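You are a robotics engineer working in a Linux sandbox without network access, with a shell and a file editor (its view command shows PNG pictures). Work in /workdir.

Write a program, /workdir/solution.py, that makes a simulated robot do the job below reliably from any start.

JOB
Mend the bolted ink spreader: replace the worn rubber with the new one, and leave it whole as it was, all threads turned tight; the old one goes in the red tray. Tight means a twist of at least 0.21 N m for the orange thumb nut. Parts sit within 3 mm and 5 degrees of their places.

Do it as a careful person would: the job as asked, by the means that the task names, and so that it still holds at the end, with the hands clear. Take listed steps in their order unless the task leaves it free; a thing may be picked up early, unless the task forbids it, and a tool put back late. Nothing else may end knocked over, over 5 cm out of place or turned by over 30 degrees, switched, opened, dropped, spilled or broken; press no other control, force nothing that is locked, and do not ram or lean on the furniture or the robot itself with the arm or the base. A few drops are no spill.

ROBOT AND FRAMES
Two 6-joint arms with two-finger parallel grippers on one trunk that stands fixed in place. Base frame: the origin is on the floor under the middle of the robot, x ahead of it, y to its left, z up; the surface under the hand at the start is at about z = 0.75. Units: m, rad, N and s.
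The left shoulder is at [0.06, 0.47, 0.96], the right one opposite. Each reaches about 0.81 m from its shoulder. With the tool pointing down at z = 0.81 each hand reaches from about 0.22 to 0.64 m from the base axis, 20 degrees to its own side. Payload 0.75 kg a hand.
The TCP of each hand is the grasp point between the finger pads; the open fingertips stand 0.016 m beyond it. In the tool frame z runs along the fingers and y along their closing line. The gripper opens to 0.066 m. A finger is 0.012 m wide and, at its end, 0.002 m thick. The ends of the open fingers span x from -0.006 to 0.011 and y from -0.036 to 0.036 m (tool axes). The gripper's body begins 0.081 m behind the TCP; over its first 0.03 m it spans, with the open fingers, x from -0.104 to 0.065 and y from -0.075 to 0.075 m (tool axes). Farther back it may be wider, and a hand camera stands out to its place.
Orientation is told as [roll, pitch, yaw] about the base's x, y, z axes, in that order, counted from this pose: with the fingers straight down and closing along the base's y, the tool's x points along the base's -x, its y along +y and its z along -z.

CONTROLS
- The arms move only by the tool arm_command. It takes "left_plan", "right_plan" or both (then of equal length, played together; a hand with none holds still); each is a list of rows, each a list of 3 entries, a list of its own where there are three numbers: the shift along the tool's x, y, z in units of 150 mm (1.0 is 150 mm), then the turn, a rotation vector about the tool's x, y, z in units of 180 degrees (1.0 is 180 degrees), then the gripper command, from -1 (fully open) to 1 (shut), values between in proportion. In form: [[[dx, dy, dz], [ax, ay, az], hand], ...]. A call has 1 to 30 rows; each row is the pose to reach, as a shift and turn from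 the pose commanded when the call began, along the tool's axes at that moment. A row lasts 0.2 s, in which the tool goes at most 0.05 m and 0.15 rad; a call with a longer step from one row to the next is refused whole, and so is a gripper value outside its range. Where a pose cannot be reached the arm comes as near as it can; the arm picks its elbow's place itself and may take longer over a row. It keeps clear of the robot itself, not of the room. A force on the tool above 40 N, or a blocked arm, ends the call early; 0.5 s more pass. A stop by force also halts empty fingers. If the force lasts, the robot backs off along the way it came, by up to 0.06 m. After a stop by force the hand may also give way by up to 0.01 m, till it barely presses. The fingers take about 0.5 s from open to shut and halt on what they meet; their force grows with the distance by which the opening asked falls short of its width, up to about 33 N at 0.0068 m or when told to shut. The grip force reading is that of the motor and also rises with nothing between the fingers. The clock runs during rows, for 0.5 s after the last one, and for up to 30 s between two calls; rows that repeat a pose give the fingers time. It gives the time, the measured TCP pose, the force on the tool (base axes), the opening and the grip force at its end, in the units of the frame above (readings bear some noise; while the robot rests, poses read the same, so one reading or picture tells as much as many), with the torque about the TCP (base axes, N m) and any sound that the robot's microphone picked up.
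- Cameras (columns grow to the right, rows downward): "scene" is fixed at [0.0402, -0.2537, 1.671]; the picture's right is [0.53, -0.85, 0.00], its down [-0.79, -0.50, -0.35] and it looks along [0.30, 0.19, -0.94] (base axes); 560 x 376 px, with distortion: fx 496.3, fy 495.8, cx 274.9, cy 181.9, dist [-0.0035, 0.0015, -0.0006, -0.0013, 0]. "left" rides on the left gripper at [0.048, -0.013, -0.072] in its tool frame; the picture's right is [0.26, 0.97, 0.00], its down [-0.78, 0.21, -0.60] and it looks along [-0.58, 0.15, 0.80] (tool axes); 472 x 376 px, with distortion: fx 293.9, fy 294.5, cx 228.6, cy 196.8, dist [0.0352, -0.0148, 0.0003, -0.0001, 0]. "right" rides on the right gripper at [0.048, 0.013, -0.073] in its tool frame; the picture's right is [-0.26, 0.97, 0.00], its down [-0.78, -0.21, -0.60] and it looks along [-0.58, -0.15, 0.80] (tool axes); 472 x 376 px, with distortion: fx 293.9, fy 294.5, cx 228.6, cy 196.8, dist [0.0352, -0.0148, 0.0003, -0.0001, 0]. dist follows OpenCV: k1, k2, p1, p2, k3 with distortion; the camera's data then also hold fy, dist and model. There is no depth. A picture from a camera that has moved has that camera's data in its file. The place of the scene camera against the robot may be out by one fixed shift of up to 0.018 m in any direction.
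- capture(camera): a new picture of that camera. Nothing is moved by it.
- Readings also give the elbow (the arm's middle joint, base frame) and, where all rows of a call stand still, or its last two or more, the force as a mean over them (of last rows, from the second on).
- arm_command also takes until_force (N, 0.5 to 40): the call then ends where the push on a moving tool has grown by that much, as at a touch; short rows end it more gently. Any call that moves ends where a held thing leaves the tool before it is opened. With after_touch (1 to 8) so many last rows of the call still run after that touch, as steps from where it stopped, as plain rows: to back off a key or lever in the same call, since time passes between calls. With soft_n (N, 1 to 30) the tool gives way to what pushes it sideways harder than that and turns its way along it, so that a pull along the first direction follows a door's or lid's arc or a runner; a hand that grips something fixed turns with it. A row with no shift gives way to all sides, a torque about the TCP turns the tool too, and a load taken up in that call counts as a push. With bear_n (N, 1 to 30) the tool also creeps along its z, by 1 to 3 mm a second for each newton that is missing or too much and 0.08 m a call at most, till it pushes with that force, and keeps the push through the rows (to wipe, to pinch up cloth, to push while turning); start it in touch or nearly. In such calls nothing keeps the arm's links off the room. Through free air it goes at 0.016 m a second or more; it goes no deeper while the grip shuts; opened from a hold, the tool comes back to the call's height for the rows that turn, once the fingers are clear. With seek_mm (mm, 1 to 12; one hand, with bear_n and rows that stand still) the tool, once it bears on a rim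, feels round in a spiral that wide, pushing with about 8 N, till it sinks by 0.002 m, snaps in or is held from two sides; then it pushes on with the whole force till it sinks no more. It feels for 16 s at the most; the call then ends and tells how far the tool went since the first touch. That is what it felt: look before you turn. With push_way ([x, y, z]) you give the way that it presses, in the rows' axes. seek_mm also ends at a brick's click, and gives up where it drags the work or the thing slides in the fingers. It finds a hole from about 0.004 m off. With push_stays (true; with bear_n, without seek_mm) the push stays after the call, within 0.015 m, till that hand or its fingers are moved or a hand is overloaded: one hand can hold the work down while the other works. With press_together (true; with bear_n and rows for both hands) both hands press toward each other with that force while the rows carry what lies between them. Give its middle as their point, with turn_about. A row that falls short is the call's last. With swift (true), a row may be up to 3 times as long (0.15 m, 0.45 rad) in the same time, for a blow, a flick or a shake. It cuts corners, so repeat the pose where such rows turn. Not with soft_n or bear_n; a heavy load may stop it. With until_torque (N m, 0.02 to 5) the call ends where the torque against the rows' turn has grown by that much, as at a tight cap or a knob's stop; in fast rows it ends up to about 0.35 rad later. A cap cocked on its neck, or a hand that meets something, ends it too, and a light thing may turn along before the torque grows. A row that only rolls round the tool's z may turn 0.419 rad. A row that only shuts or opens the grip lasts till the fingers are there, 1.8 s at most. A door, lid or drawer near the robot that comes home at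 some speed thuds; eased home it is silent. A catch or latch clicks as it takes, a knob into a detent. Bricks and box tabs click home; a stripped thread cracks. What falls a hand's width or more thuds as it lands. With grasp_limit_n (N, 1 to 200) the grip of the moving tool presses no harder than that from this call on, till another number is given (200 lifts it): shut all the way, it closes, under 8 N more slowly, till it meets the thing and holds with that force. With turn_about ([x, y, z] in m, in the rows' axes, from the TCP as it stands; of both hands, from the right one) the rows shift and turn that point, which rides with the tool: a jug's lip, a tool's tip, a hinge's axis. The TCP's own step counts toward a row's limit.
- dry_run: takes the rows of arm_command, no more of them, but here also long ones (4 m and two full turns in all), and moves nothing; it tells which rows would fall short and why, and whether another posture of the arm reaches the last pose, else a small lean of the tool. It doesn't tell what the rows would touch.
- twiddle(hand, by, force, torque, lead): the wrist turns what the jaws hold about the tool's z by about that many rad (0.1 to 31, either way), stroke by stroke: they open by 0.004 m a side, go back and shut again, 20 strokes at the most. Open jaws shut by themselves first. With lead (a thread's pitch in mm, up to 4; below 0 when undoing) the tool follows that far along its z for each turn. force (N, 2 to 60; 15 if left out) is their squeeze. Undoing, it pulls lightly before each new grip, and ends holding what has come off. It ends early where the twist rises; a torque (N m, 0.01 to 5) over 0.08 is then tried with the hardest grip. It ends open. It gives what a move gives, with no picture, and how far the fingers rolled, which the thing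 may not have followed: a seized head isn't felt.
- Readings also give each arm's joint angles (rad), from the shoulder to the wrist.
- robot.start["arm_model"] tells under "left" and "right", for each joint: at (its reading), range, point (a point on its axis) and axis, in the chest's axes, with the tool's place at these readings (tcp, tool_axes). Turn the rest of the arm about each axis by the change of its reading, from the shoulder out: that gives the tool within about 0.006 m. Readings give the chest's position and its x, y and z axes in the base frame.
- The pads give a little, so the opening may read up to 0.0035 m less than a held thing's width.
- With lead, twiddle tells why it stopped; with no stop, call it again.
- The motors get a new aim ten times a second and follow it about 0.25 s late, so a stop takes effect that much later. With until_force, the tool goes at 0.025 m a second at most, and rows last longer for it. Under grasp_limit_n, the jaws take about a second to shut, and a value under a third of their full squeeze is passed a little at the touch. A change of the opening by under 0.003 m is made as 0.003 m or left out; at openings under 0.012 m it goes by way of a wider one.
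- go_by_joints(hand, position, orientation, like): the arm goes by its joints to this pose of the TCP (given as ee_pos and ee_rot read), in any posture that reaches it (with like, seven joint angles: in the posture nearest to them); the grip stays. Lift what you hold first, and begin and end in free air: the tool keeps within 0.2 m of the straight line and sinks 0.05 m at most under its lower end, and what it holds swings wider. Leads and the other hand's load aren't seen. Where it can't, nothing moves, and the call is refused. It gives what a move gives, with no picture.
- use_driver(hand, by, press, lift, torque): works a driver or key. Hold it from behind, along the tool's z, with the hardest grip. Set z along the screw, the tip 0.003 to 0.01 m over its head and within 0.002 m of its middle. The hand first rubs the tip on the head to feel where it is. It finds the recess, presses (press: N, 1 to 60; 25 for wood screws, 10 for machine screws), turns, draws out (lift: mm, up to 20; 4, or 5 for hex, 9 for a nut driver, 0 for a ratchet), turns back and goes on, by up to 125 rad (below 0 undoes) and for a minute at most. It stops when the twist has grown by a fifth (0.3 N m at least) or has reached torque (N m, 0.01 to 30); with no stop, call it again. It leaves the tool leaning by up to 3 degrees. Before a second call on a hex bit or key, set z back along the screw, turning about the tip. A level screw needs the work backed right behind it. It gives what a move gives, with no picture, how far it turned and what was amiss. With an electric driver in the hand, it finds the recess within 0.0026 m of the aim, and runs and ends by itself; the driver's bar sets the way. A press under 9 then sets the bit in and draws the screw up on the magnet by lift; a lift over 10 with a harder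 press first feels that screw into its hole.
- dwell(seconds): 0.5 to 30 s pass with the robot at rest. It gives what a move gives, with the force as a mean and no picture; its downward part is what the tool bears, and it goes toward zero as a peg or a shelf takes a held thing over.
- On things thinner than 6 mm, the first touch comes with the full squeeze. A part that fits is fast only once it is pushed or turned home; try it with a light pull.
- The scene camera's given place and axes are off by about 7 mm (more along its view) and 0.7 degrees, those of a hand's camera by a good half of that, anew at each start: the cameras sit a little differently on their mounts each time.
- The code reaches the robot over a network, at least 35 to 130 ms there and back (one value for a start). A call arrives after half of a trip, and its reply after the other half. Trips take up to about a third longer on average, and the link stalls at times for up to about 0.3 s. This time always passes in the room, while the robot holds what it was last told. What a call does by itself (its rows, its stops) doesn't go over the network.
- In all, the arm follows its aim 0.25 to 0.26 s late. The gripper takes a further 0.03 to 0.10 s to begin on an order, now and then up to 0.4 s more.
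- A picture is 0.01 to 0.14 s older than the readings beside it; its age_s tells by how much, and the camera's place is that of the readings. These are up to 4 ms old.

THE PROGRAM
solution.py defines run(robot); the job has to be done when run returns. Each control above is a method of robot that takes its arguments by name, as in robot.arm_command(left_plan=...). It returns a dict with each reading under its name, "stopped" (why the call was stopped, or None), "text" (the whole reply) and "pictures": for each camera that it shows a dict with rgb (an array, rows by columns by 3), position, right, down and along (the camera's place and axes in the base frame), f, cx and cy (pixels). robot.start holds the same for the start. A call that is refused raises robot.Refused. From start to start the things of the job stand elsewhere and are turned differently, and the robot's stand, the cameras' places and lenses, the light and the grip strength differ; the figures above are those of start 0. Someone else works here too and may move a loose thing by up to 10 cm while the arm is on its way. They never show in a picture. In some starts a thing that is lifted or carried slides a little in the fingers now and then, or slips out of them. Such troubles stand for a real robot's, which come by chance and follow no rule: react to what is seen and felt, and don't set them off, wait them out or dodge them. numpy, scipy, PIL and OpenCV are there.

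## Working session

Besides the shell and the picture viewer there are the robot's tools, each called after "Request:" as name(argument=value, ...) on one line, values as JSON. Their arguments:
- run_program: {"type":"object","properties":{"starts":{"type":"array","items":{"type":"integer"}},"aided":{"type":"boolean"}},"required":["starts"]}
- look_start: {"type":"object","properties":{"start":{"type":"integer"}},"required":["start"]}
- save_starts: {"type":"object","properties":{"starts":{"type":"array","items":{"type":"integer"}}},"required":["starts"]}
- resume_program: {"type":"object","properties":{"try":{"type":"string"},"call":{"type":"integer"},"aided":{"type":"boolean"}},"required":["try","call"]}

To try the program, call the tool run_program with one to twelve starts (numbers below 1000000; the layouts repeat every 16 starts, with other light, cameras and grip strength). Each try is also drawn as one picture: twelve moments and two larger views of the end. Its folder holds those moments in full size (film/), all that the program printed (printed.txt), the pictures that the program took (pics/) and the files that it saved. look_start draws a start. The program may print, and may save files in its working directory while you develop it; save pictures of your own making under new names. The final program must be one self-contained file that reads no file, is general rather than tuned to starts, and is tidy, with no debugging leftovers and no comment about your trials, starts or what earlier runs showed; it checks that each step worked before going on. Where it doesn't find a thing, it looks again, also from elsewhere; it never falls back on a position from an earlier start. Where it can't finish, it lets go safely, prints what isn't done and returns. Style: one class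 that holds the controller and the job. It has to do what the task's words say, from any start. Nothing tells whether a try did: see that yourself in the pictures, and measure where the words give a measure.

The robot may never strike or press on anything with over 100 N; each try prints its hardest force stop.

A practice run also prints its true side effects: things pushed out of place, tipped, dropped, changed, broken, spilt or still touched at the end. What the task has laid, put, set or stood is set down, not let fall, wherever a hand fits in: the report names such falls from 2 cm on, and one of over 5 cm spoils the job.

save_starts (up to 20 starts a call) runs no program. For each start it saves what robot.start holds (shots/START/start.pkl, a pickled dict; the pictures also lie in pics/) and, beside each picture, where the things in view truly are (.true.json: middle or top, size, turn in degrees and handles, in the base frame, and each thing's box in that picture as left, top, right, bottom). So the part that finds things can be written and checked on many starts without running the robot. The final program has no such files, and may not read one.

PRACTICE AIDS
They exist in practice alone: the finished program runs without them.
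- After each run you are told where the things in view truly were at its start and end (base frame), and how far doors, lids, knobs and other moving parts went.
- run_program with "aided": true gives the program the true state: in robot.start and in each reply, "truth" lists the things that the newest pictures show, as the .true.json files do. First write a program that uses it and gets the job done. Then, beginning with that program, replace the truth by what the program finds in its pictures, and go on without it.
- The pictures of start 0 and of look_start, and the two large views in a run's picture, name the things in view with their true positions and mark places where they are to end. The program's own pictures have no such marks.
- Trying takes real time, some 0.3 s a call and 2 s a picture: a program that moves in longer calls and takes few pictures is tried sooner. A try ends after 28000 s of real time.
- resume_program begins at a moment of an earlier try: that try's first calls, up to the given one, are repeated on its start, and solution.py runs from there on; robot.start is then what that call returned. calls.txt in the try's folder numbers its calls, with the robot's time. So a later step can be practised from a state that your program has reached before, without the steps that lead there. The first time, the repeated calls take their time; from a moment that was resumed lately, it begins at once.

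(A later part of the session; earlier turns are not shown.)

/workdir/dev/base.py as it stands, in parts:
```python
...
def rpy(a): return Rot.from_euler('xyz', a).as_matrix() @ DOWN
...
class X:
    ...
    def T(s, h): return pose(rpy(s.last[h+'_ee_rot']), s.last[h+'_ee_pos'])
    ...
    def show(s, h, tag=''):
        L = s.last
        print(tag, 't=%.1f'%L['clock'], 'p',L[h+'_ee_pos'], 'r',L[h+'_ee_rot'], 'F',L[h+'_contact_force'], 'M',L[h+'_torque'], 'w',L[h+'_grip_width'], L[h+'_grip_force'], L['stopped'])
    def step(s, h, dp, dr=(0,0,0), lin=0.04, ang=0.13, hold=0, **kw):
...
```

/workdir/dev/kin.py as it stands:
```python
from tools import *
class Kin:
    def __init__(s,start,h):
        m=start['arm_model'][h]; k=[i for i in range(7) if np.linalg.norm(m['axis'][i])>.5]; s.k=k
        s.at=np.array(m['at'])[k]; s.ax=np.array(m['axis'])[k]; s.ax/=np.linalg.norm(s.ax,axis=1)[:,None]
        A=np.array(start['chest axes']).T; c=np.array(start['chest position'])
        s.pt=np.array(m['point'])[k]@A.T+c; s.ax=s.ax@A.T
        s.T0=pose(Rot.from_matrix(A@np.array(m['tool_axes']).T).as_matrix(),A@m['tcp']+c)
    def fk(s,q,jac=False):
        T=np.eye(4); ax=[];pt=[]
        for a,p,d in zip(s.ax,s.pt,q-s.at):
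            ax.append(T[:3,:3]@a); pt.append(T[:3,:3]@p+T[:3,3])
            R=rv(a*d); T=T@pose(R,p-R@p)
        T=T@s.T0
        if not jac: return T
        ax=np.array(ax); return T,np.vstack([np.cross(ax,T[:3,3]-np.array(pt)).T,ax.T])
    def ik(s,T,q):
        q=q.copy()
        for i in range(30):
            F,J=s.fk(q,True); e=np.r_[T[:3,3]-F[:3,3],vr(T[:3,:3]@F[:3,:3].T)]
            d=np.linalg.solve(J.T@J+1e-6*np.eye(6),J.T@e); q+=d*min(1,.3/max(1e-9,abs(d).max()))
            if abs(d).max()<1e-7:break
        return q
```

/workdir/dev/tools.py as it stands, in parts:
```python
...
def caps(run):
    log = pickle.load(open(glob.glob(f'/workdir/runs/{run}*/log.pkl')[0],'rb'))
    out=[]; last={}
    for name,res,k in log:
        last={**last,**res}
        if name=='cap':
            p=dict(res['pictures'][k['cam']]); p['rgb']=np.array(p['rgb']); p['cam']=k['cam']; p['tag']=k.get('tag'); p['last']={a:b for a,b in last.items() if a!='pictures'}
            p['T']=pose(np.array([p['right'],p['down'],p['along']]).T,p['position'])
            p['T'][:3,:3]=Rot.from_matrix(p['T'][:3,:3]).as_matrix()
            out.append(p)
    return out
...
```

View /workdir/v/a.png

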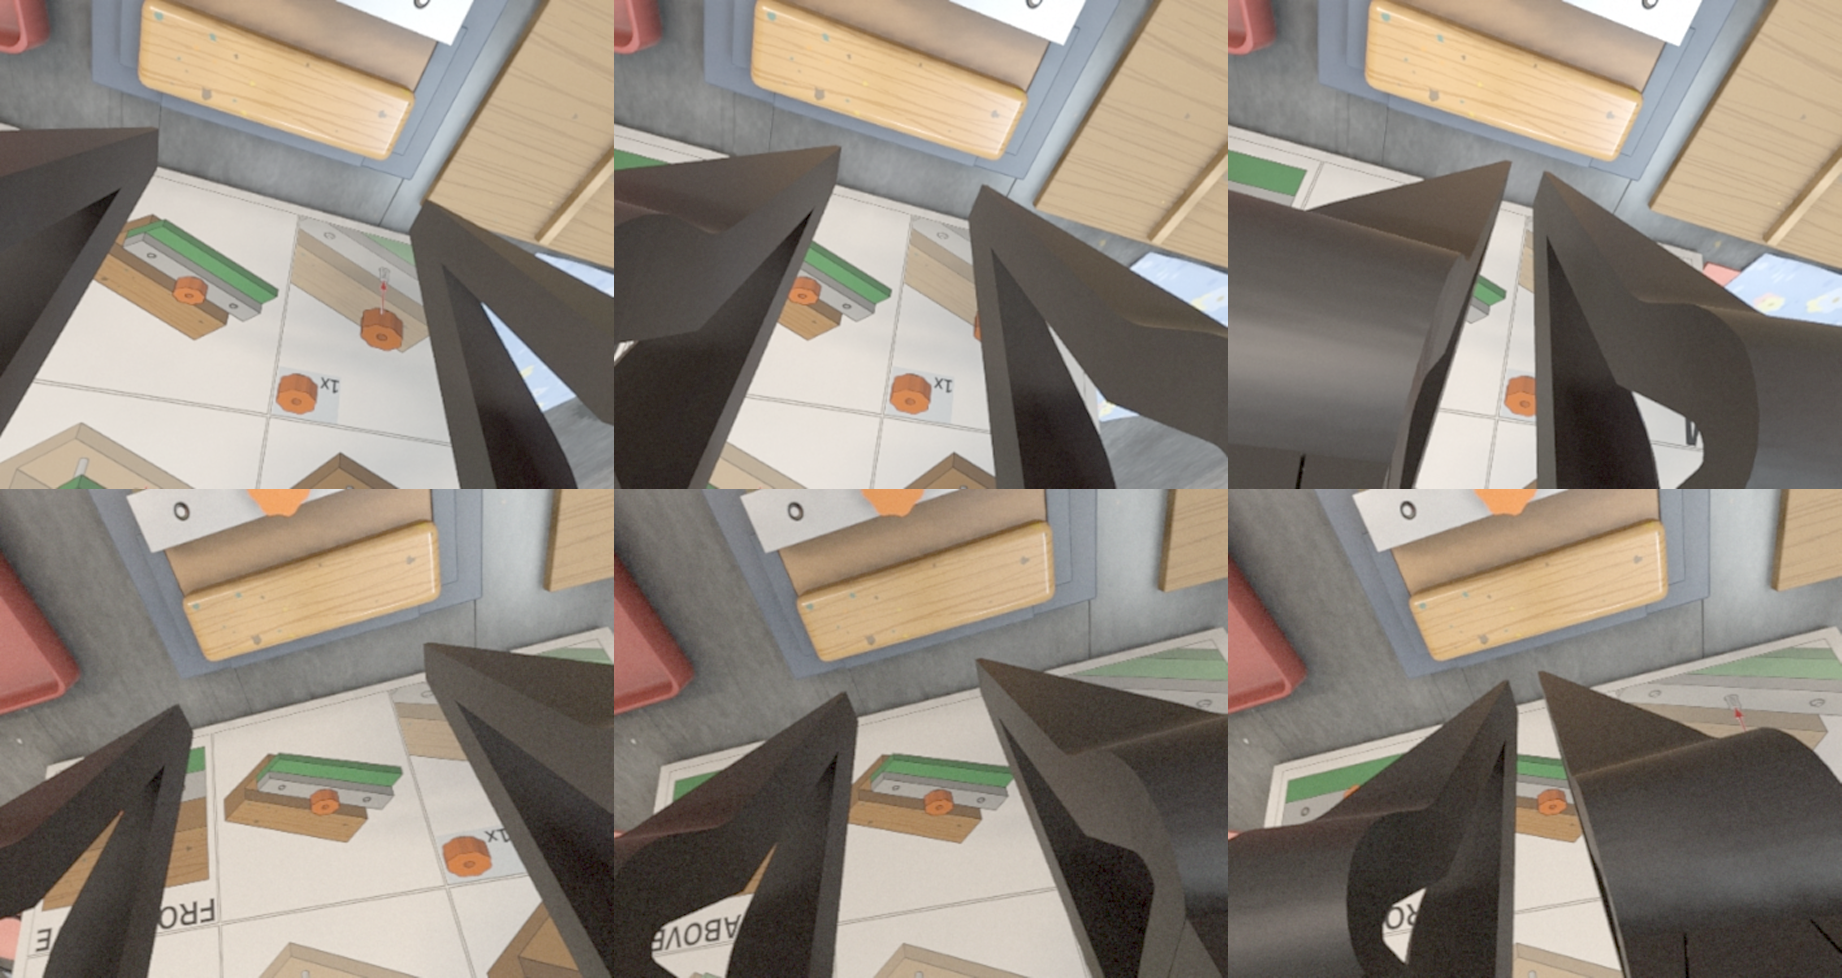

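View /workdir/runs/003_start10/film.png

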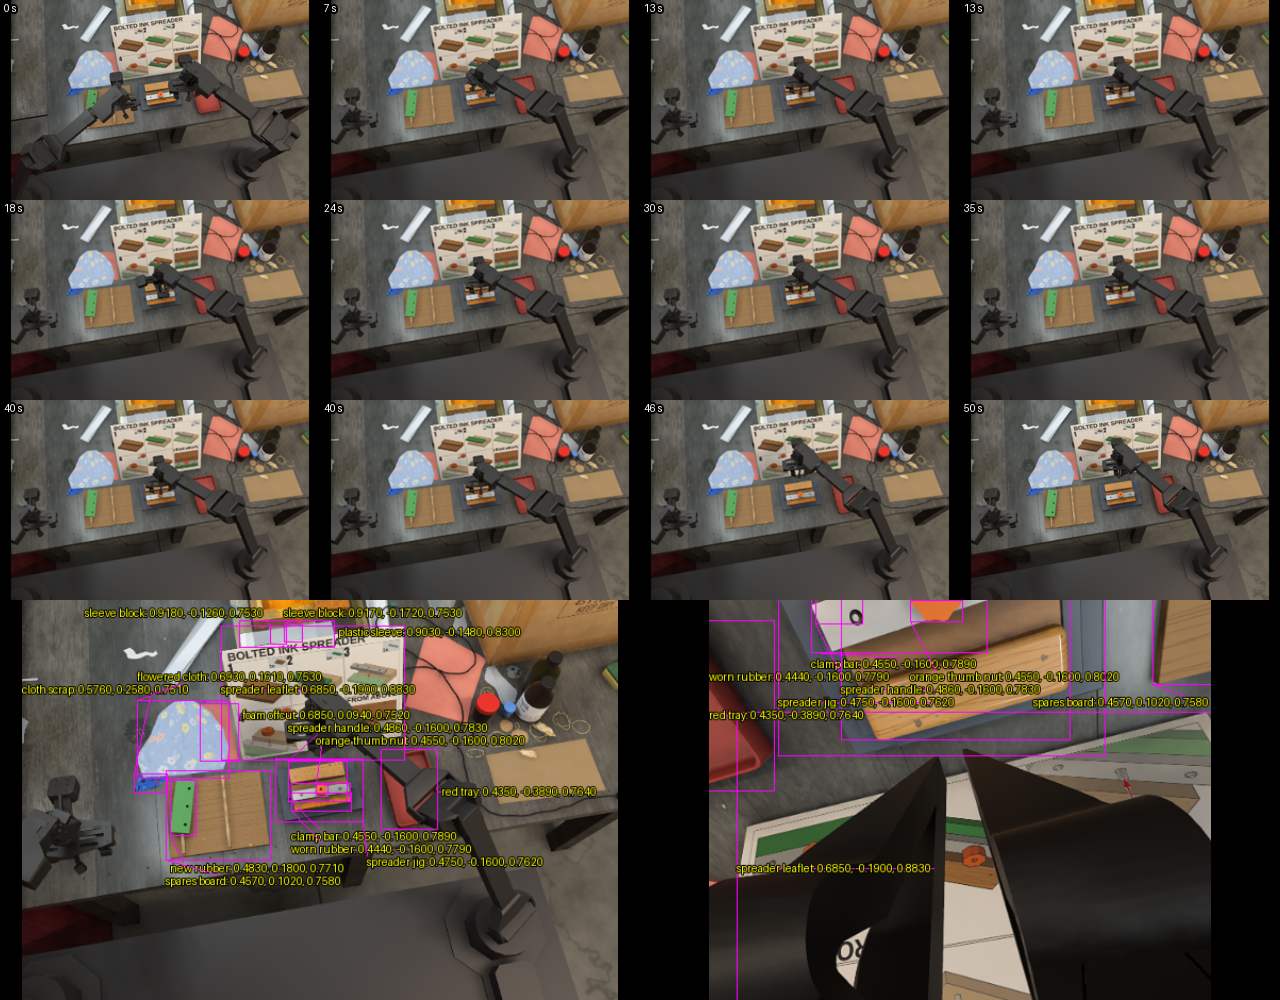

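```bash
cd /workdir/dev && cat > p1_geo.py <<'EOF'
from types import SimpleNamespace

import cv2
import numpy as np
from scipy.spatial.transform import Rotation

MM = 0.001


# ---------------------------------------------------------------- geometry

def turn(vector):
    """Rotation matrix of a rotation vector."""
    return cv2.Rodrigues(np.array(vector, float))[0]


def turn_vector(matrix):
    """Rotation vector of a rotation matrix."""
    return Rotation.from_matrix(matrix).as_rotvec()


def pose(axes, place=(0, 0, 0)):
    result = np.eye(4)
    result[:3, :3] = axes
    result[:3, 3] = place
    return result


def shift(x=0.0, y=0.0, z=0.0):
    return pose(np.eye(3), (x, y, z))


def spin(x=0.0, y=0.0, z=0.0):
    return pose(turn((x, y, z)))


def inverse(frame):
    return pose(frame[:3, :3].T, -frame[:3, :3].T @ frame[:3, 3])


def carry(frame, points):
    return np.asarray(points, float) @ frame[:3, :3].T + frame[:3, 3]


def gap(start, end):
    """Shift and turn from one pose to another, along the axes of the first."""
    step = inverse(start) @ end
    return np.r_[step[:3, 3], turn_vector(step[:3, :3])]


def nudged(frame, step):
    return frame @ pose(turn(step[3:]), step[:3])


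def unit(vectors):
    vectors = np.asarray(vectors, float)
    return vectors / np.maximum(np.linalg.norm(vectors, axis=-1, keepdims=True), 1e-12)


def length(vector):
    return float(np.linalg.norm(vector))


def heading(frame):
    """Direction of a frame's x axis, seen from above."""
    return float(np.arctan2(frame[1, 0], frame[0, 0]))

EOF
cat > p2_vis.py <<'EOF'

# ---------------------------------------------------------------- pictures

def make_view(picture):
    """A picture with its lens, its given place and its colour gradients."""
    rgb = np.asarray(picture["rgb"], np.float32)[..., :3]
    smooth = cv2.GaussianBlur(rgb, (0, 0), 0.8)
    axes = np.array([picture["right"], picture["down"], picture["along"]], float).T
    return SimpleNamespace(
        smooth=smooth,
        slope_u=cv2.Sobel(smooth, cv2.CV_32F, 1, 0, scale=0.125),
        slope_v=cv2.Sobel(smooth, cv2.CV_32F, 0, 1, scale=0.125),
        level=cv2.GaussianBlur(rgb.mean(2), (0, 0), 2.0) + 0.25 * float(rgb.mean()),
        focal=np.array([picture["f"], picture.get("fy", picture["f"])], float),
        middle=np.array([picture["cx"], picture["cy"]], float),
        dist=np.array(picture.get("dist", np.zeros(5)), float),
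        size=np.array(rgb.shape[1::-1]),
        camera=pose(Rotation.from_matrix(axes).as_matrix(), picture["position"]),
        covered=np.zeros(rgb.shape[:2], np.uint8))


def project(view, points):
    """Pixels of points that are given in the camera's frame."""
    flat = np.clip(points[..., :2] / np.maximum(points[..., 2:], 1e-3), -1.4, 1.4)
    x, y = flat[..., 0], flat[..., 1]
    k1, k2, p1, p2, k3 = view.dist[:5]
    rr = x * x + y * y
    radial = 1 + rr * (k1 + rr * (k2 + rr * k3))
    bent = np.stack([x * radial + 2 * p1 * x * y + p2 * (rr + 2 * x * x),
                     y * radial + 2 * p2 * x * y + p1 * (rr + 2 * y * y)], -1)
    return bent * view.focal + view.middle


def rays(view, pixels):
    """Directions of pixels in the camera's frame, scaled to depth one."""
    matrix = np.array([[view.focal[0], 0, view.middle[0]], [0, view.focal[1], view.middle[1]], [0, 0, 1]])
    flat = cv2.undistortPoints(np.asarray(pixels, float).reshape(-1, 1, 2), matrix, view.dist)[:, 0]
    return np.c_[flat, np.ones(len(flat))]


def in_open_view(view, pixels, border=3):
    """Which pixels lie in the picture and are not covered by the hand or what it holds."""
    inside = ((pixels >= border) & (pixels <= view.size - 1 - border)).all(-1)
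    index = np.clip(np.rint(pixels).astype(int), 0, view.size - 1)
    return inside & (view.covered[index[..., 1], index[..., 0]] == 0)


def sample(image, pixels):
    pixels = np.asarray(pixels, np.float32)
    return cv2.remap(image, pixels[..., 0], pixels[..., 1], cv2.INTER_CUBIC, borderMode=cv2.BORDER_REPLICATE)


def blocked(points, eye, boxes):
    """Which points are hidden from the eye by one of the boxes (x0, x1, y0, y1, z0, z1)."""
    way = eye - points
    way[np.abs(way) < 1e-9] = 1e-9
    hidden = np.zeros(len(points), bool)
    for box in boxes:
        first = (box[0::2] + 0.2 * MM - points) / way
        second = (box[1::2] - 0.2 * MM - points) / way
        enter, leave = np.minimum(first, second).max(1), np.maximum(first, second).min(1)
        hidden |= (enter < leave) & (leave > 0) & (enter < 1)
    return hidden


def outline(view, shape, place):
    """A shape's unhidden edge points at a place in the camera's frame: points, pixels, normals."""
    edges = shape.edges[~blocked(shape.edges[:, :3], inverse(place)[:3, 3], shape.boxes)]
    pixels = project(view, carry(place, edges[:, :3]))
    along = unit(project(view, carry(place, edges[:, :3] + 0.1 * MM * edges[:, 3:6])) - pixels)
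    return edges, pixels, np.c_[-along[:, 1], along[:, 0]]


def edge_peaks(view, pixels, normals, reach):
    """Offsets along each normal, and how clear an edge lies at each of them (0 to 1)."""
    offsets = np.arange(-reach - 1, reach + 1.01, 0.5)
    along = np.c_[normals[:, 1], -normals[:, 0]]
    spots = pixels[:, None] + offsets[None, :, None] * normals[:, None]
    slope_u, slope_v = (sum(sample(image, spots + side * along[:, None]) for side in (-1.2, 0, 1.2)) / 3
                        for image in (view.slope_u, view.slope_v))
    across = np.linalg.norm(slope_u * normals[:, 0, None, None] + slope_v * normals[:, 1, None, None], axis=2)
    skew = np.linalg.norm(slope_u * along[:, 0, None, None] + slope_v * along[:, 1, None, None], axis=2)
    before, here, after = across[:, :-2], across[:, 1:-1], across[:, 2:]
    clear = (across - 1.5 * skew)[:, 1:-1] / sample(view.level, spots[:, 1:-1])
    clear = np.clip((clear - 0.012) / 0.05, 0, 1) ** 0.5 * ((here > before) & (here >= after))
    fine = 0.25 * (after - before) / np.maximum(2 * here - before - after, 1e-6)
    return offsets[1:-1] + np.clip(fine, -0.25, 0.25), clear


def refine(view, shape, place, expected, firmness, reaches=(6, 4, 3, 2, 1.5)):
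    """Lay a shape's edges on the picture's; `firmness` weighs the pull toward the expected place."""
    for reach in reaches:
        edges, pixels, normals = outline(view, shape, place)
        seen = in_open_view(view, pixels)
        if seen.sum() < 12:
            return SimpleNamespace(place=place, match=0.0, count=0.0, firmness=firmness)
        edges, pixels, normals = edges[seen], pixels[seen], normals[seen]
        offsets, clear = edge_peaks(view, pixels, normals, reach)
        effect = np.stack([((project(view, carry(nudged(place, 1e-5 * axis), edges[:, :3])) - pixels)
                            * normals).sum(1) / 1e-5 for axis in np.eye(6)], 1)
        away, step, rows = gap(expected, place), np.zeros(6), np.arange(len(edges))
        for spread in np.array([0.7, 0.5, 0.35, 0.3]) * reach:
            miss = offsets - (effect @ step)[:, None]
            liking = clear * np.exp(-0.5 * (miss / spread) ** 2)
            best = liking.argmax(1)
            weight = liking[rows, best] * edges[:, 6]
            known = effect.T @ (effect * weight[:, None]) / (0.6 + 0.15 * reach) ** 2
            pull = effect.T @ (weight * offsets[rows, best]) / (0.6 + 0.15 * reach) ** 2
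            step = np.linalg.solve(known + firmness, pull - firmness @ away)
        place = nudged(place, step)
    hits = (clear * np.exp(-0.5 * (miss / 0.8) ** 2)).max(1) * edges[:, 6]
    return SimpleNamespace(place=place, match=hits.sum() / edges[:, 6].sum(), count=hits.sum(),
                           firmness=known + firmness)


def edge_maps(view):
    """Half-size maps of how clear an edge is, for each of twelve directions of its normal."""
    if not hasattr(view, "maps"):
        maps = []
        for angle in np.arange(12) * np.pi / 12:
            c, s = np.float32(np.cos(angle)), np.float32(np.sin(angle))
            across = np.linalg.norm(view.slope_u * c + view.slope_v * s, axis=2)
            skew = np.linalg.norm(view.slope_v * c - view.slope_u * s, axis=2)
            clear = np.clip(((across - 1.5 * skew) / view.level - 0.012) / 0.06, 0, 1)
            clear = cv2.GaussianBlur(cv2.dilate(clear, np.ones((3, 3))), (0, 0), 1.2)
            clear[view.covered > 0] = 0.25
            maps.append(cv2.copyMakeBorder(clear[::2, ::2], 1, 1, 1, 1, cv2.BORDER_CONSTANT, value=0.25))
        view.maps = np.array(maps)
    return view.maps


def search(view, shape, guesses, span, keep=5):
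    """Slide each guessed place over the picture by up to `span` pixels; the best few that differ."""
    maps = edge_maps(view)
    steps = np.arange(-(span // 2), span // 2 + 1)
    found = []
    for place in guesses:
        edges, pixels, normals = outline(view, shape, place)
        near = ((pixels > -span) & (pixels < view.size + span)).all(1)
        if near.sum() < 12:
            continue
        weight, pixels, normals = edges[near, 6], pixels[near], normals[near]
        layer = np.rint(np.arctan2(normals[:, 1], normals[:, 0]) * 12 / np.pi).astype(int) % 12
        base = np.rint(pixels / 2).astype(int) + 1
        columns = np.clip(base[:, :1] + steps, 0, maps.shape[2] - 1)
        rows = np.clip(base[:, 1:] + steps, 0, maps.shape[1] - 1)
        score = np.tensordot(weight, maps[layer[:, None, None], rows[:, :, None], columns[:, None, :]] - 0.25, 1)
        centre = np.clip(np.average(pixels, 0, weight), 0, view.size)
        depth = np.median(carry(place, edges[near, :3])[:, 2])
        for _ in range(2):
            row, column = np.unravel_index(score.argmax(), score.shape)
            start, end = rays(view, [centre, centre + 2 * steps[[column, row]]]) * depth
            found.append((score[row, column], shift(*(end - start)) @ place))
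            score[max(row - 3, 0):row + 4, max(column - 3, 0):column + 4] = -1e9
    chosen = []
    for _, place in sorted(found, key=lambda item: -item[0]):
        if all(length(gap(place, other) / ([2.5 * MM] * 3 + [0.05] * 3)) > 1 for other in chosen):
            chosen.append(place)
        if len(chosen) == keep:
            break
    return chosen


def firm(place, angle):
    """Firmness of a belief that holds to about this distance and angle."""
    return np.diag(1.0 / np.r_[np.broadcast_to(place, 3), np.broadcast_to(angle, 3)] ** 2)

EOF
cat > p3_shapes.py <<'EOF'

# ---------------------------------------------------------------- shapes (sizes in mm)

def line(start, end, step=3.0, weight=1.0):
    """Edge points along a straight edge: place, direction, weight."""
    start, end = np.array(start, float), np.array(end, float)
    count = max(2, int(round(length(end - start) / step)))
    places = start + ((np.arange(count) + 0.5) / count)[:, None] * (end - start)
    return np.c_[places * MM, np.tile(unit(end - start), (count, 1)), np.full(count, weight)]


def ring(x, y, z, radius, count=14, weight=1.0):
    angle = np.arange(count) * 2 * np.pi / count
    places = np.c_[x + radius * np.cos(angle), y + radius * np.sin(angle), np.full(count, z)]
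    return np.c_[places * MM, -np.sin(angle), np.cos(angle), np.zeros(count), np.full(count, weight)]


def rim(x0, x1, y0, y1, z, step=3.0, weight=1.0):
    return np.vstack([line((x0, y, z), (x1, y, z), 0.67 * step, weight) for y in (y0, y1)]
                     + [line((x, y0, z), (x, y1, z), step, weight) for x in (x0, x1)])


def shape_of(edges, boxes=()):
    return SimpleNamespace(edges=np.vstack(edges), boxes=np.array(boxes, float).reshape(-1, 6) * MM)

EOF
cat > dv.py <<'EOF'
import pickle,glob,os
exec(open('/workdir/dev/p1_geo.py').read()); exec(open('/workdir/dev/p3_shapes.py').read()); exec(open('/workdir/dev/p2_vis.py').read())
from tools import caps, grid, rpy
np.set_printoptions(precision=2, suppress=True, linewidth=170)
def dots(view,shape,place,s=2,gamma=.7,im=None,col=(0,255,0)):
    if im is None: im=(255*(np.clip(cv2.resize(view.smooth[...,::-1],None,fx=s,fy=s,interpolation=cv2.INTER_CUBIC),0,255)/255.)**gamma).astype(np.uint8)
    e,px,n=outline(view,shape,place); ok=in_open_view(view,px)
    for u,o in zip(px,ok): cv2.circle(im,tuple(int(k) for k in np.clip(((u+.5)*s-.5)*16,-1e6,1e6)),13,col if o else (255,0,255),-1,cv2.LINE_AA,4)
    return im
EOF
cat > t3.py <<'EOF'
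from dv import *
import time
A=shape_of([rim(-12,12,-70,70,44),line((-34,-70,34),(-34,70,34)),line((-34,-70,34),(-12,-70,34),2),line((-34,70,34),(-12,70,34),2),ring(0,48,44,3.5),ring(0,-48,44,3.5),ring(0,0,60,3.2,weight=2),line((12,70,25),(36,70,25),2),line((12,-70,25),(36,-70,25),2)],[(-12,12,-70,70,34,44),(-34,12,-70,70,25,34),(-14,14,-14,14,44,59.9)])
out={}
for st,S in ((7,(.455,.04)),(10,(.455,-.16)),(3,(.355,.04)),(4,(.405,-.01))):
    J=shift(*S,.75); print('start',st)
    for i,p in enumerate(caps(f'003_start{st}')):
        if p['tag']=='open': continue
        v=make_view(p); m=np.zeros((376,472),np.uint8)
        cv2.fillPoly(m,[np.array([[0,215],[125,145],[158,188],[110,376],[0,376]]),np.array([[305,105],[472,120],[472,376],[420,376],[305,150]])],1)
        v.covered=m if p['cam']=='right' else m[:,::-1].copy()
        X0=inverse(v.camera)@J; t=time.time()
        if p['tag']=='roll' or i==6:
            G=[X0@shift(0,0,dz)@spin(z=a) for a in np.radians([-6,-3,0,3,6]) for dz in (-.012,0,.012)]
            R=max([refine(v,A,g,X0,firm(.015,.06)) for g in search(v,A,G,50)],key=lambda r:r.count)
        else: R=refine(v,A,inverse(v.camera)@Jr,X0,firm(.015,.06))
        Jr=v.camera@R.place; h=p['cam']
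        out[st,i]=(R.place,p)
        print(i,p['tag'],'m %.2f n %d'%(R.match,R.count),(carry(Jr,[0,0,.044])-carry(J,[0,0,.044]))*1000,np.degrees(turn_vector(Jr[:3,:3])),np.array(p['last'][h+'_ee_pos'])*1000) if (st in(7,3) or p['tag']=='roll') else 0
pickle.dump(out,open('fits3.pkl','wb'))
EOF
python3 t3.py
```

```text
start 7
0 roll m 0.89 n 184 [ -2.76 -12.4   -2.29] [-2.8  -1.4   1.29] [456.8  38.8 862.4]
1 roll m 0.93 n 130 [ -2.72 -10.18  -2.24] [-2.43 -1.38  1.34] [454.3  39.8 856.6]
2 roll m 0.95 n 153 [-1.55 -9.85 -2.17] [-2.38 -1.6   1.28] [454.9  38.9 870.5]
3 roll m 0.89 n 184 [ -2.68 -11.82  -2.65] [-2.68 -1.42  1.33] [456.4  40.4 860.5]
4 roll m 0.90 n 133 [ -1.56 -13.26  -1.65] [-2.71 -1.9   1.38] [455.3  40.6 862.3]
5 roll m 0.93 n 143 [ -0.3  -12.7   -1.77] [-2.98 -1.61  1.29] [453.9  39.1 856.7]
6 step m 0.86 n 174 [ -3.25 -11.38  -2.1 ] [-2.67 -1.56  1.4 ] [453.1  41.3 852.2]
7 step m 0.86 n 171 [ -3.14 -11.2   -1.71] [-2.8  -1.49  1.34] [451.4  43.5 845.1]
8 step m 0.86 n 172 [ -3.04 -11.05  -1.75] [-2.76 -1.59  1.35] [450.9  43.9 846.4]
9 step m 0.86 n 173 [ -3.1  -11.04  -1.8 ] [-2.69 -1.79  1.38] [448.4  44.3 846.3]
10 step m 0.85 n 172 [ -3.19 -10.94  -1.76] [-2.65 -1.88  1.39] [448.1  44.6 846.5]
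11 step m 0.87 n 177 [ -3.27 -11.43  -1.58] [-2.82 -1.5   1.33] [450.3  42.3 853. ]
12 step m 0.89 n 183 [ -2.8  -11.72  -1.72] [-2.72 -1.47  1.33] [452.6  41.  861.6]
13 step m 0.90 n 186 [ -2.65 -12.11  -1.92] [-2.77 -1.51  1.3 ] [455.7  40.8 862.2]
14 step m 0.88 n 179 [ -2.68 -12.22  -1.8 ] [-2.73 -1.45  1.31] [456.1  43.  856.1]
15 step m 0.88 n 177 [ -3.27 -11.35  -1.65] [-2.75 -1.5   1.32] [455.   45.  849.7]
16 step m 0.87 n 160 [ -2.84 -10.88  -1.33] [-2.74 -1.55  1.34] [454.5  48.1 845.8]
17 step m 0.89 n 177 [ -2.83 -11.12  -1.69] [-2.77 -1.4   1.3 ] [455.9  47.3 851. ]
18 step m 0.90 n 182 [ -2.6  -11.97  -1.75] [-2.7  -1.42  1.33] [458.1  44.6 861.3]
19 step m 0.89 n 181 [ -2.66 -12.1   -1.74] [-2.74 -1.43  1.32] [458.8  42.7 861.5]
20 step m 0.89 n 182 [ -2.53 -12.44  -2.  ] [-2.73 -1.47  1.31] [458.7  40.8 862.4]
21 step m 0.90 n 182 [ -2.48 -12.38  -1.91] [-2.78 -1.43  1.29] [459.3  40.  861.5]
22 step m 0.89 n 181 [ -2.65 -12.13  -1.94] [-2.79 -1.38  1.29] [458.4  40.8 856.6]
23 step m 0.88 n 177 [ -2.73 -11.96  -1.89] [-2.81 -1.31  1.29] [458.2  41.  852.1]
24 step m 0.88 n 177 [ -2.69 -11.77  -2.11] [-2.72 -1.46  1.32] [457.7  41.5 852.3]
25 step m 0.88 n 176 [ -3.08 -11.66  -1.91] [-2.82 -1.31  1.29] [456.9  42.1 852.4]
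26 step m 0.89 n 183 [ -2.78 -12.17  -2.1 ] [-2.82 -1.36  1.28] [458.1  41.1 858.8]
27 step m 0.89 n 184 [ -2.44 -12.18  -1.83] [-2.78 -1.38  1.31] [457.8  41.1 860.8]
start 10
0 roll m 0.92 n 181 [ 5.71  3.2  -3.53] [-0.33 -2.38  0.96] [ 455.4 -159.1  860.4]
1 roll m 0.95 n 150 [ 4.88  0.48 -3.72] [-0.34 -2.08  0.97] [ 457.4 -158.8  860.3]
2 roll m 0.96 n 159 [ 2.29 -0.57 -3.09] [-0.06 -2.41  0.97] [ 454.4 -160.2  858.9]
3 roll m 0.93 n 182 [ 5.5   3.14 -3.59] [-0.39 -2.19  1.03] [ 454.7 -161.4  857.8]
4 roll m 0.90 n 155 [ 4.34  5.62 -3.48] [-0.65 -1.9   0.95] [ 455.1 -160.3  859.1]
5 roll m 0.92 n 162 [ 1.56  6.4  -3.51] [-0.5  -1.88  1.  ] [ 454.5 -159.1  859.6]
start 3
0 roll m 0.89 n 180 [-6.44 -8.58  1.92] [-1.81 -0.1  -2.96] [356.3  40.4 860.6]
1 roll m 0.91 n 122 [-7.19 -5.    2.18] [-1.68 -0.61 -2.91] [356.1  38.8 858.8]
2 roll m 0.95 n 138 [-5.13 -2.48  1.94] [-1.66 -0.56 -2.93] [355.   39.9 857.1]
3 roll m 0.88 n 179 [-6.53 -8.45  2.26] [-1.9  -0.19 -2.98] [354.4  40.4 857.2]
4 roll m 0.85 n 129 [ -3.36 -10.96   2.7 ] [-2.03 -0.44 -2.9 ] [355.4  39.3 861.9]
5 roll m 0.94 n 146 [ 0.09 -9.92  2.26] [-1.96 -0.42 -2.94] [355.6  39.8 862.8]
6 step m 0.90 n 185 [-6.77 -8.71  2.42] [-1.83 -0.18 -2.98] [355.3  39.9 863.1]
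7 step m 0.90 n 186 [-6.51 -8.61  2.09] [-1.8  -0.31 -2.96] [354.5  39.3 863.1]
8 step m 0.90 n 187 [-6.67 -8.67  2.29] [-1.82 -0.36 -2.97] [353.5  38.1 862.7]
9 step m 0.86 n 176 [-6.67 -8.83  2.01] [-1.78 -0.45 -2.93] [350.5  40.  857.6]
10 step m 0.86 n 175 [-6.51 -8.81  2.19] [-1.77 -0.47 -2.92] [350.3  40.1 857.2]
11 step m 0.87 n 178 [-6.32 -8.47  2.23] [-1.88 -0.28 -2.93] [351.1  40.4 857.4]
12 step m 0.88 n 180 [-6.55 -8.48  2.28] [-1.85 -0.3  -2.95] [353.2  40.9 858.5]
13 step m 0.90 n 184 [-6.45 -8.69  2.22] [-1.87 -0.21 -2.97] [355.5  39.1 862.7]
14 step m 0.90 n 182 [-6.51 -8.54  2.53] [-1.76 -0.3  -2.93] [356.8  40.1 862.7]
15 step m 0.90 n 183 [-6.42 -8.67  2.58] [-1.85 -0.35 -2.98] [356.6  41.  860.9]
16 step m 0.90 n 178 [-6.7  -8.62  2.26] [-1.89 -0.19 -2.98] [356.6  43.5 858.3]
17 step m 0.89 n 177 [-6.69 -8.55  2.33] [-1.91 -0.15 -2.98] [356.5  43.5 858.3]
18 step m 0.90 n 180 [-6.61 -8.59  2.36] [-1.85 -0.14 -2.94] [356.8  43.  859.1]
19 step m 0.90 n 181 [-6.55 -8.61  2.4 ] [-1.96 -0.33 -3.01] [357.3  41.3 861.8]
20 step m 0.90 n 180 [-6.44 -8.61  2.25] [-1.83 -0.14 -2.95] [358.2  39.2 864.5]
21 step m 0.90 n 181 [-6.28 -8.42  2.15] [-1.92 -0.28 -2.98] [358.1  39.1 864. ]
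22 step m 0.90 n 180 [-6.51 -8.31  2.29] [-1.82 -0.14 -2.95] [358.1  38.7 860.7]
23 step m 0.89 n 175 [-6.49 -8.43  2.25] [-1.81 -0.27 -2.95] [358.9  37.3 860.5]
24 step m 0.89 n 175 [-6.52 -8.44  2.21] [-1.86 -0.11 -2.97] [358.8  37.3 860.4]
25 step m 0.89 n 178 [-6.32 -8.34  2.19] [-1.88 -0.33 -2.97] [358.4  38.2 860.4]
26 step m 0.90 n 180 [-6.44 -8.55  2.32] [-1.8  -0.2  -2.93] [357.6  38.7 860.5]
27 step m 0.90 n 181 [-6.25 -8.51  2.26] [-1.87 -0.14 -2.96] [357.5  39.1 861.3]
start 4
0 roll m 0.94 n 190 [  6.04 -17.03  -7.22] [-4.49  0.33 -1.51] [405.5  -8.7 860.3]
1 roll m 0.95 n 170 [  3.14 -15.44  -7.2 ] [-4.05  0.42 -1.49] [404.8  -9.5 857.9]
2 roll m 0.93 n 176 [  1.89 -12.74  -7.46] [-3.81  0.12 -1.46] [403.1 -11.1 855.7]
3 roll m 0.93 n 193 [  5.97 -16.8   -7.15] [-4.42  0.31 -1.51] [405.3  -9.7 861.6]
4 roll m 0.90 n 167 [  8.84 -15.62  -7.6 ] [-4.79  0.52 -1.54] [405.7 -11.  861.5]
5 roll m 0.89 n 131 [  9.78 -12.68  -7.4 ] [-4.75  0.4  -1.63] [406.   -8.8 861.8]
```

```bash
cd /workdir/dev && cat > t4.py <<'EOF'
from dv import *
from kin import Kin
from scipy.optimize import least_squares
F=pickle.load(open('fits3.pkl','rb'))
mounts={}
for st,S in ((7,(.455,.04)),(10,(.455,-.16)),(3,(.355,.04)),(4,(.405,-.01))):
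    obs=[F[k] for k in F if k[0]==st]; h=obs[0][1]['cam']
    K=Kin(pickle.load(open(f'/workdir/shots/{st}/start.pkl','rb')),h)
    J=shift(*S,.75); D=[]
    for X,p in obs:
        L=p['last']; T=pose(rpy(L[h+'_ee_rot']),L[h+'_ee_pos']); D.append(inverse(T)@p['T'])
    M=pose(Rotation.from_matrix([d[:3,:3] for d in D]).mean().as_matrix(),np.mean([d[:3,3] for d in D],0))
    print(st,h,'mount',M[:3,3]*1000,np.degrees(turn_vector(M[:3,:3])), 'scatter',np.std([gap(M,d) for d in D],0)*1000)
    def res(x):
        r=[]
        for X,p in obs:
            q=np.array(p['last'][h+'_joint angles'])[K.k]
            C=K.fk(q+x[:6])@inverse(K.fk(q))@p['T']@inverse(M)@nudged(M,x[6:12])
            g=gap(J@shift(0,0,.044),C@X@shift(0,0,.044)); r.append(g/([.0003]*3+[.002]*3))
        return np.r_[np.ravel(r),x[:6]/.05,x[6:9]/.004,x[9:12]/.005]
    R=least_squares(res,np.zeros(12)); x=R.x
    print('  d',np.degrees(x[:6]),'mount t',(M[:3,:3]@x[6:9])*1000,'r',np.degrees(x[9:]),'rms',R.fun[:-12].reshape(-1,6).std(0)*([.3]*3+[.115]*3))
    mounts[st]=(M,nudged(M,x[6:12]))
    log=pickle.load(open(f'/workdir/runs/003_start{st}/log.pkl','rb')); C=K.T0.copy(); A=[];B=[]
    for name,r,k in log[1:]:
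        if name!='move': continue
        C=C@pose(turn(k['dr']),k['dp'])
        if np.linalg.norm(k['dp'])>.04 and len(A)>5: break
        q=np.array(r[h+'_joint angles'])[K.k]; T,Jc=K.fk(q,True)
        A.append(K.ik(C,q)-q); B.append(-Jc.T@np.r_[r[h+'_contact_force'],r[h+'_torque']])
    A=np.array(A)[-21:];B=np.array(B)[-21:]
    for j in range(6):
        c=np.polyfit(A[:,j],B[:,j],1); print('   j',j+1,'K %.1f b %.2f res %.3f'%(*c,np.std(B[:,j]-np.polyval(c,A[:,j]))),'range',B[:,j].min().round(2),B[:,j].max().round(2),(A[:,j].min()*1000).round(),(A[:,j].max()*1000).round())
pickle.dump(mounts,open('mounts3.pkl','wb'))
EOF
python3 t4.py
```

```text
7 left mount [ 48.39 -12.2  -72.5 ] [-31.16 -23.98  72.39] scatter [0.22 0.31 0.28 0.71 0.71 0.55]
  d [-0.58  3.09 -3.36 -0.6   3.28 -1.85] mount t [ -1.4    0.37 -15.92] r [-0.23  0.08  0.09] rms [0.17 0.19 0.23 0.07 0.14 0.02]
   j 1 K 30.0 b -0.02 res 0.240 range -0.48 0.57 -3.0 4.0
   j 2 K -59.6 b -1.22 res 0.834 range -1.81 1.23 -36.0 4.0
   j 3 K 34.6 b -0.59 res 1.718 range -2.33 2.54 -10.0 34.0
   j 4 K -994.1 b 1.51 res 0.091 range -0.16 0.21 1.0 2.0
   j 5 K 16.5 b 0.25 res 1.534 range -1.95 2.32 -20.0 6.0
   j 6 K -0.9 b 0.00 res 0.018 range -0.03 0.04 -5.0 3.0
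10 right mount [ 48.18  12.37 -72.99] [-25.64 -33.34 100.82] scatter [0.24 0.17 0.21 0.57 0.7  0.72]
  d [-1.05  0.66 -1.33  1.88  2.22 -0.72] mount t [ 3.66 -0.06 -2.62] r [-0.07 -0.07 -0.05] rms [0.13 0.12 0.13 0.09 0.12 0.02]
   j 1 K 41.1 b 0.03 res 0.260 range -0.41 0.74 -4.0 4.0
   j 2 K -16.6 b -0.12 res 0.486 range -0.79 0.97 -24.0 6.0
   j 3 K 130.1 b -0.09 res 0.715 range -1.67 2.01 -12.0 11.0
   j 4 K -713.9 b -1.82 res 0.093 range -0.18 0.25 -3.0 -2.0
   j 5 K -112.5 b 0.06 res 0.610 range -0.99 1.37 -6.0 4.0
   j 6 K 0.8 b -0.02 res 0.017 range -0.05 0.01 1.0 9.0
3 left mount [ 48.91 -12.84 -72.59] [-31.12 -23.99  72.44] scatter [0.24 0.22 0.17 0.79 0.65 0.72]
  d [-0.28  1.22 -1.53 -0.67  2.14  2.83] mount t [-3.34  2.58 -1.21] r [-0.21 -0.06 -0.09] rms [0.13 0.14 0.15 0.06 0.12 0.03]
   j 1 K -7.6 b -0.06 res 0.188 range -0.45 0.28 -3.0 4.0
   j 2 K -27.8 b -0.31 res 0.608 range -1.03 1.31 -17.0 6.0
   j 3 K 115.2 b -0.52 res 0.538 range -1.68 1.47 -11.0 20.0
   j 4 K 21.9 b -0.18 res 0.068 range -0.14 0.12 7.0 8.0
   j 5 K -61.7 b -0.36 res 0.582 range -1.19 1.06 -12.0 6.0
   j 6 K 4.4 b -0.00 res 0.024 range -0.04 0.06 -2.0 3.0
4 right mount [ 48.44  13.18 -72.82] [-25.67 -33.38 100.8 ] scatter [0.21 0.3  0.25 0.67 0.97 0.64]
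  d [-0.05 -4.21  4.8   2.67 -4.05 -1.9 ] mount t [1.1  3.77 9.85] r [-0.31  0.13  0.03] rms [0.18 0.36 0.23 0.07 0.11 0.02]
   j 1 K -0.3 b -0.07 res 0.253 range -0.59 0.43 -5.0 3.0
   j 2 K -33.3 b -0.77 res 0.898 range -1.5 1.31 -35.0 5.0
   j 3 K 149.2 b -2.14 res 0.881 range -2.25 2.47 -3.0 30.0
   j 4 K -11.6 b 0.04 res 0.091 range -0.15 0.18 0.0 7.0
   j 5 K -197.0 b -1.36 res 0.905 range -1.73 2.04 -16.0 2.0
   j 6 K 2.3 b 0.00 res 0.018 range -0.02 0.04 -2.0 7.0
```

```bash
cd /workdir/dev && cat > t5.py <<'EOF'
from dv import *
from scipy.optimize import least_squares
mounts=pickle.load(open('mounts3.pkl','rb'))
def fingers(w,g):
    # g: xa,xb, thick, slope far, slope near x, slope near y
    xa,xb,th,sf,sx,sy,yo=g; E=[]
    for s in (1,-1):
        y=w/2*1000+yo
        E+=[line((xa,s*y,16),(xb,s*y,16),1.5),line((xb,s*y,16),(xb-sf*45,s*y,16-45),3),line((xa,s*(y+th),16),(xa+sx*24,s*(y+th+sy*24),-8),2)]
    return shape_of(E)
# initial slopes from hand-picked points
p=[p for p in caps('003_start3') if p['tag']=='open'][0]; v=make_view(p); M=mounts[3][1]
def res0(x):
    X=inverse(nudged(M,np.r_[x[:3],0,0,0])); P=lambda *a:project(v,carry(X,np.array(a)*MM))
    r=[P(6,-34,16)-np.array([156,128])/1.3,P(-6,-33,16)-np.array([157,168])/1.3,P(6,34,16)-np.array([427,201])/1.3,P(-6,33,16)-np.array([411,236])/1.3]
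    def ld(a,b,q): d=unit(b-a); q=np.array(q)/1.3-a; return [d[0]*q[1]-d[1]*q[0]]
    r+=[ld(P(-6,-33,16),P(-6-x[3]*30,-33,-14),(0,423)),ld(P(-6,33,16),P(-6-x[3]*30,33,-14),(459,488)),ld(P(6,-34,16),P(6+x[4]*20,-34-x[5]*20,-4),(0,131)),ld(P(6,34,16),P(6+x[4]*20,34+x[5]*20,-4),(613,293))]
    return np.concatenate(r)
R=least_squares(res0,[0,0,0,.2,.2,.4]); print(R.x*[1000,1000,1000,1,1,1],R.fun,(nudged(M,np.r_[R.x[:3],0,0,0]))[:3,3]*1000,M[:3,3]*1000)
g=np.array([6,-6,1.5,*R.x[3:],0]); sts=[7,10,3,4]; V={};X={}
for st in sts:
    C=[p for p in caps(f'003_start{st}') if p['tag']=='open']; V[st]=[(make_view(p),p['last'][p['cam']+'_grip_width']) for p in C[:4]]
    v,w=V[st][0]; X0=inverse(mounts[st][0]); S=fingers(w,g)
    r=max([refine(v,S,q,X0,firm(.006,.005)) for q in search(v,S,[shift(z=d)@X0 for d in(-.006,0,.006)],40)],key=lambda r:r.count); X[st]=r.place; print(st,r.match)
for it,reach in enumerate((5,4,3,2,2)):
    D=[]
    for st in sts:
        for v,w in V[st]:
            e,px,n=outline(v,fingers(w,g),X[st]); o,c=edge_peaks(v,px,n,reach); b=(c*np.exp(-.5*(o/reach)**2)).argmax(1); i=np.arange(len(b))
            ok=in_open_view(v,px)&(c[i,b]>.5); D.append((st,v,w,ok,px+o[i,b][:,None]*n,n))
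    def res(x):
        r=[]
        for st,v,w,ok,q,n in D:
            k=sts.index(st); e=fingers(w,x[:7]).edges if 0 else fing_fixed(w,x[:7])
            r.append(((project(v,carry(nudged(X[st],x[7+6*k:13+6*k]),e[:,:3]))-q)*n).sum(1)[ok]/.4)
        for k,st in enumerate(sts):
            Mk=inverse(nudged(X[st],x[7+6*k:13+6*k])); r.append(gap(mounts[st][0],Mk)[3:]/.005)
            r.append((inverse(Mk)@mounts[st][1])[:3,3][:0]); r.append((Mk[:2,3]-mounts[st][1][:2,3])/.0003)
        return np.concatenate(r)
    cnt=[len(k) for k in (line((g[0],0,16),(g[1],0,16),1.5),line((g[1],0,16),(g[1]-g[3]*45,0,-29),3),line((g[0],0,16),(g[0]+g[4]*24,g[5]*24,-8),2))]
    def fing_fixed(w,g):
        xa,xb,th,sf,sx,sy,yo=g; E=[]
        for s in (1,-1):
            y=w/2*1000+yo
            for (a,b),c in zip((((xa,s*y,16),(xb,s*y,16)),((xb,s*y,16),(xb-sf*45,s*y,-29)),((xa,s*(y+th),16),(xa+sx*24,s*(y+th+sy*24),-8))),cnt):
                E.append(line(a,b,length(np.subtract(a,b))/c))
        return np.vstack(E)
    R=least_squares(res,np.r_[g,np.zeros(24)],loss='soft_l1',x_scale=np.r_[[1,1,1,.02,.02,.02,1],([.001]*3+[.01]*3)*4]); g=R.x[:7]
    for k,st in enumerate(sts): X[st]=nudged(X[st],R.x[7+6*k:13+6*k])
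    print(np.round(g,3).tolist(),np.median(abs(R.fun))*.4)
for st in sts: print(st,inverse(X[st])[:3,3]*1000,mounts[st][1][:3,3]*1000,np.degrees(gap(mounts[st][0],inverse(X[st]))[3:]),np.degrees(gap(mounts[st][0],mounts[st][1])[3:]))
cv2.imwrite('../v/a.png',np.vstack([np.hstack([dots(V[st][i][0],fingers(V[st][i][1],g),X[st],gamma=.55)[180:600] for i in (0,2)]) for st in (3,10)]))
EOF
python3 t5.py
```

```text
[0.44 1.12 4.96 0.13 0.25 0.24] [-5.89 -2.28 -4.42  4.9  -0.87 -4.31 -6.76 -2.19  6.12  5.06 -0.    0.  ] [ 41.94  -8.85 -70.5 ] [ 45.57 -10.26 -73.79]
7 0.6646403157214952
10 0.6760341702317417
3 0.6957901029942543
4 0.5978657303655357
[7.845, -2.808, 0.3, 0.144, 0.244, 0.299, 0.992] 0.30336718294056503
[7.063, -3.787, -0.404, 0.125, 0.246, 0.322, 1.095] 0.3348969639943875
[7.113, -3.772, -0.562, 0.125, 0.243, 0.331, 1.069] 0.319893673289471
[7.244, -3.564, -0.45, 0.13, 0.241, 0.334, 1.024] 0.3093815319393451
[7.395, -3.353, -0.38, 0.132, 0.239, 0.339, 0.954] 0.2976285447836631
7 [ 47.62  -9.22 -79.82] [ 46.99 -11.83 -88.42] [-0.02 -1.59 -0.47] [-0.23  0.08  0.09]
10 [ 51.84   9.85 -79.27] [ 51.84  12.31 -75.61] [0.4  1.33 0.56] [-0.07 -0.07 -0.05]
3 [ 45.2   -8.34 -74.41] [ 45.57 -10.26 -73.79] [-0.12 -0.96 -0.92] [-0.21 -0.06 -0.09]
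4 [ 49.5   12.22 -81.32] [ 49.54  16.95 -62.97] [0.29 2.3  1.21] [-0.31  0.13  0.03]
```

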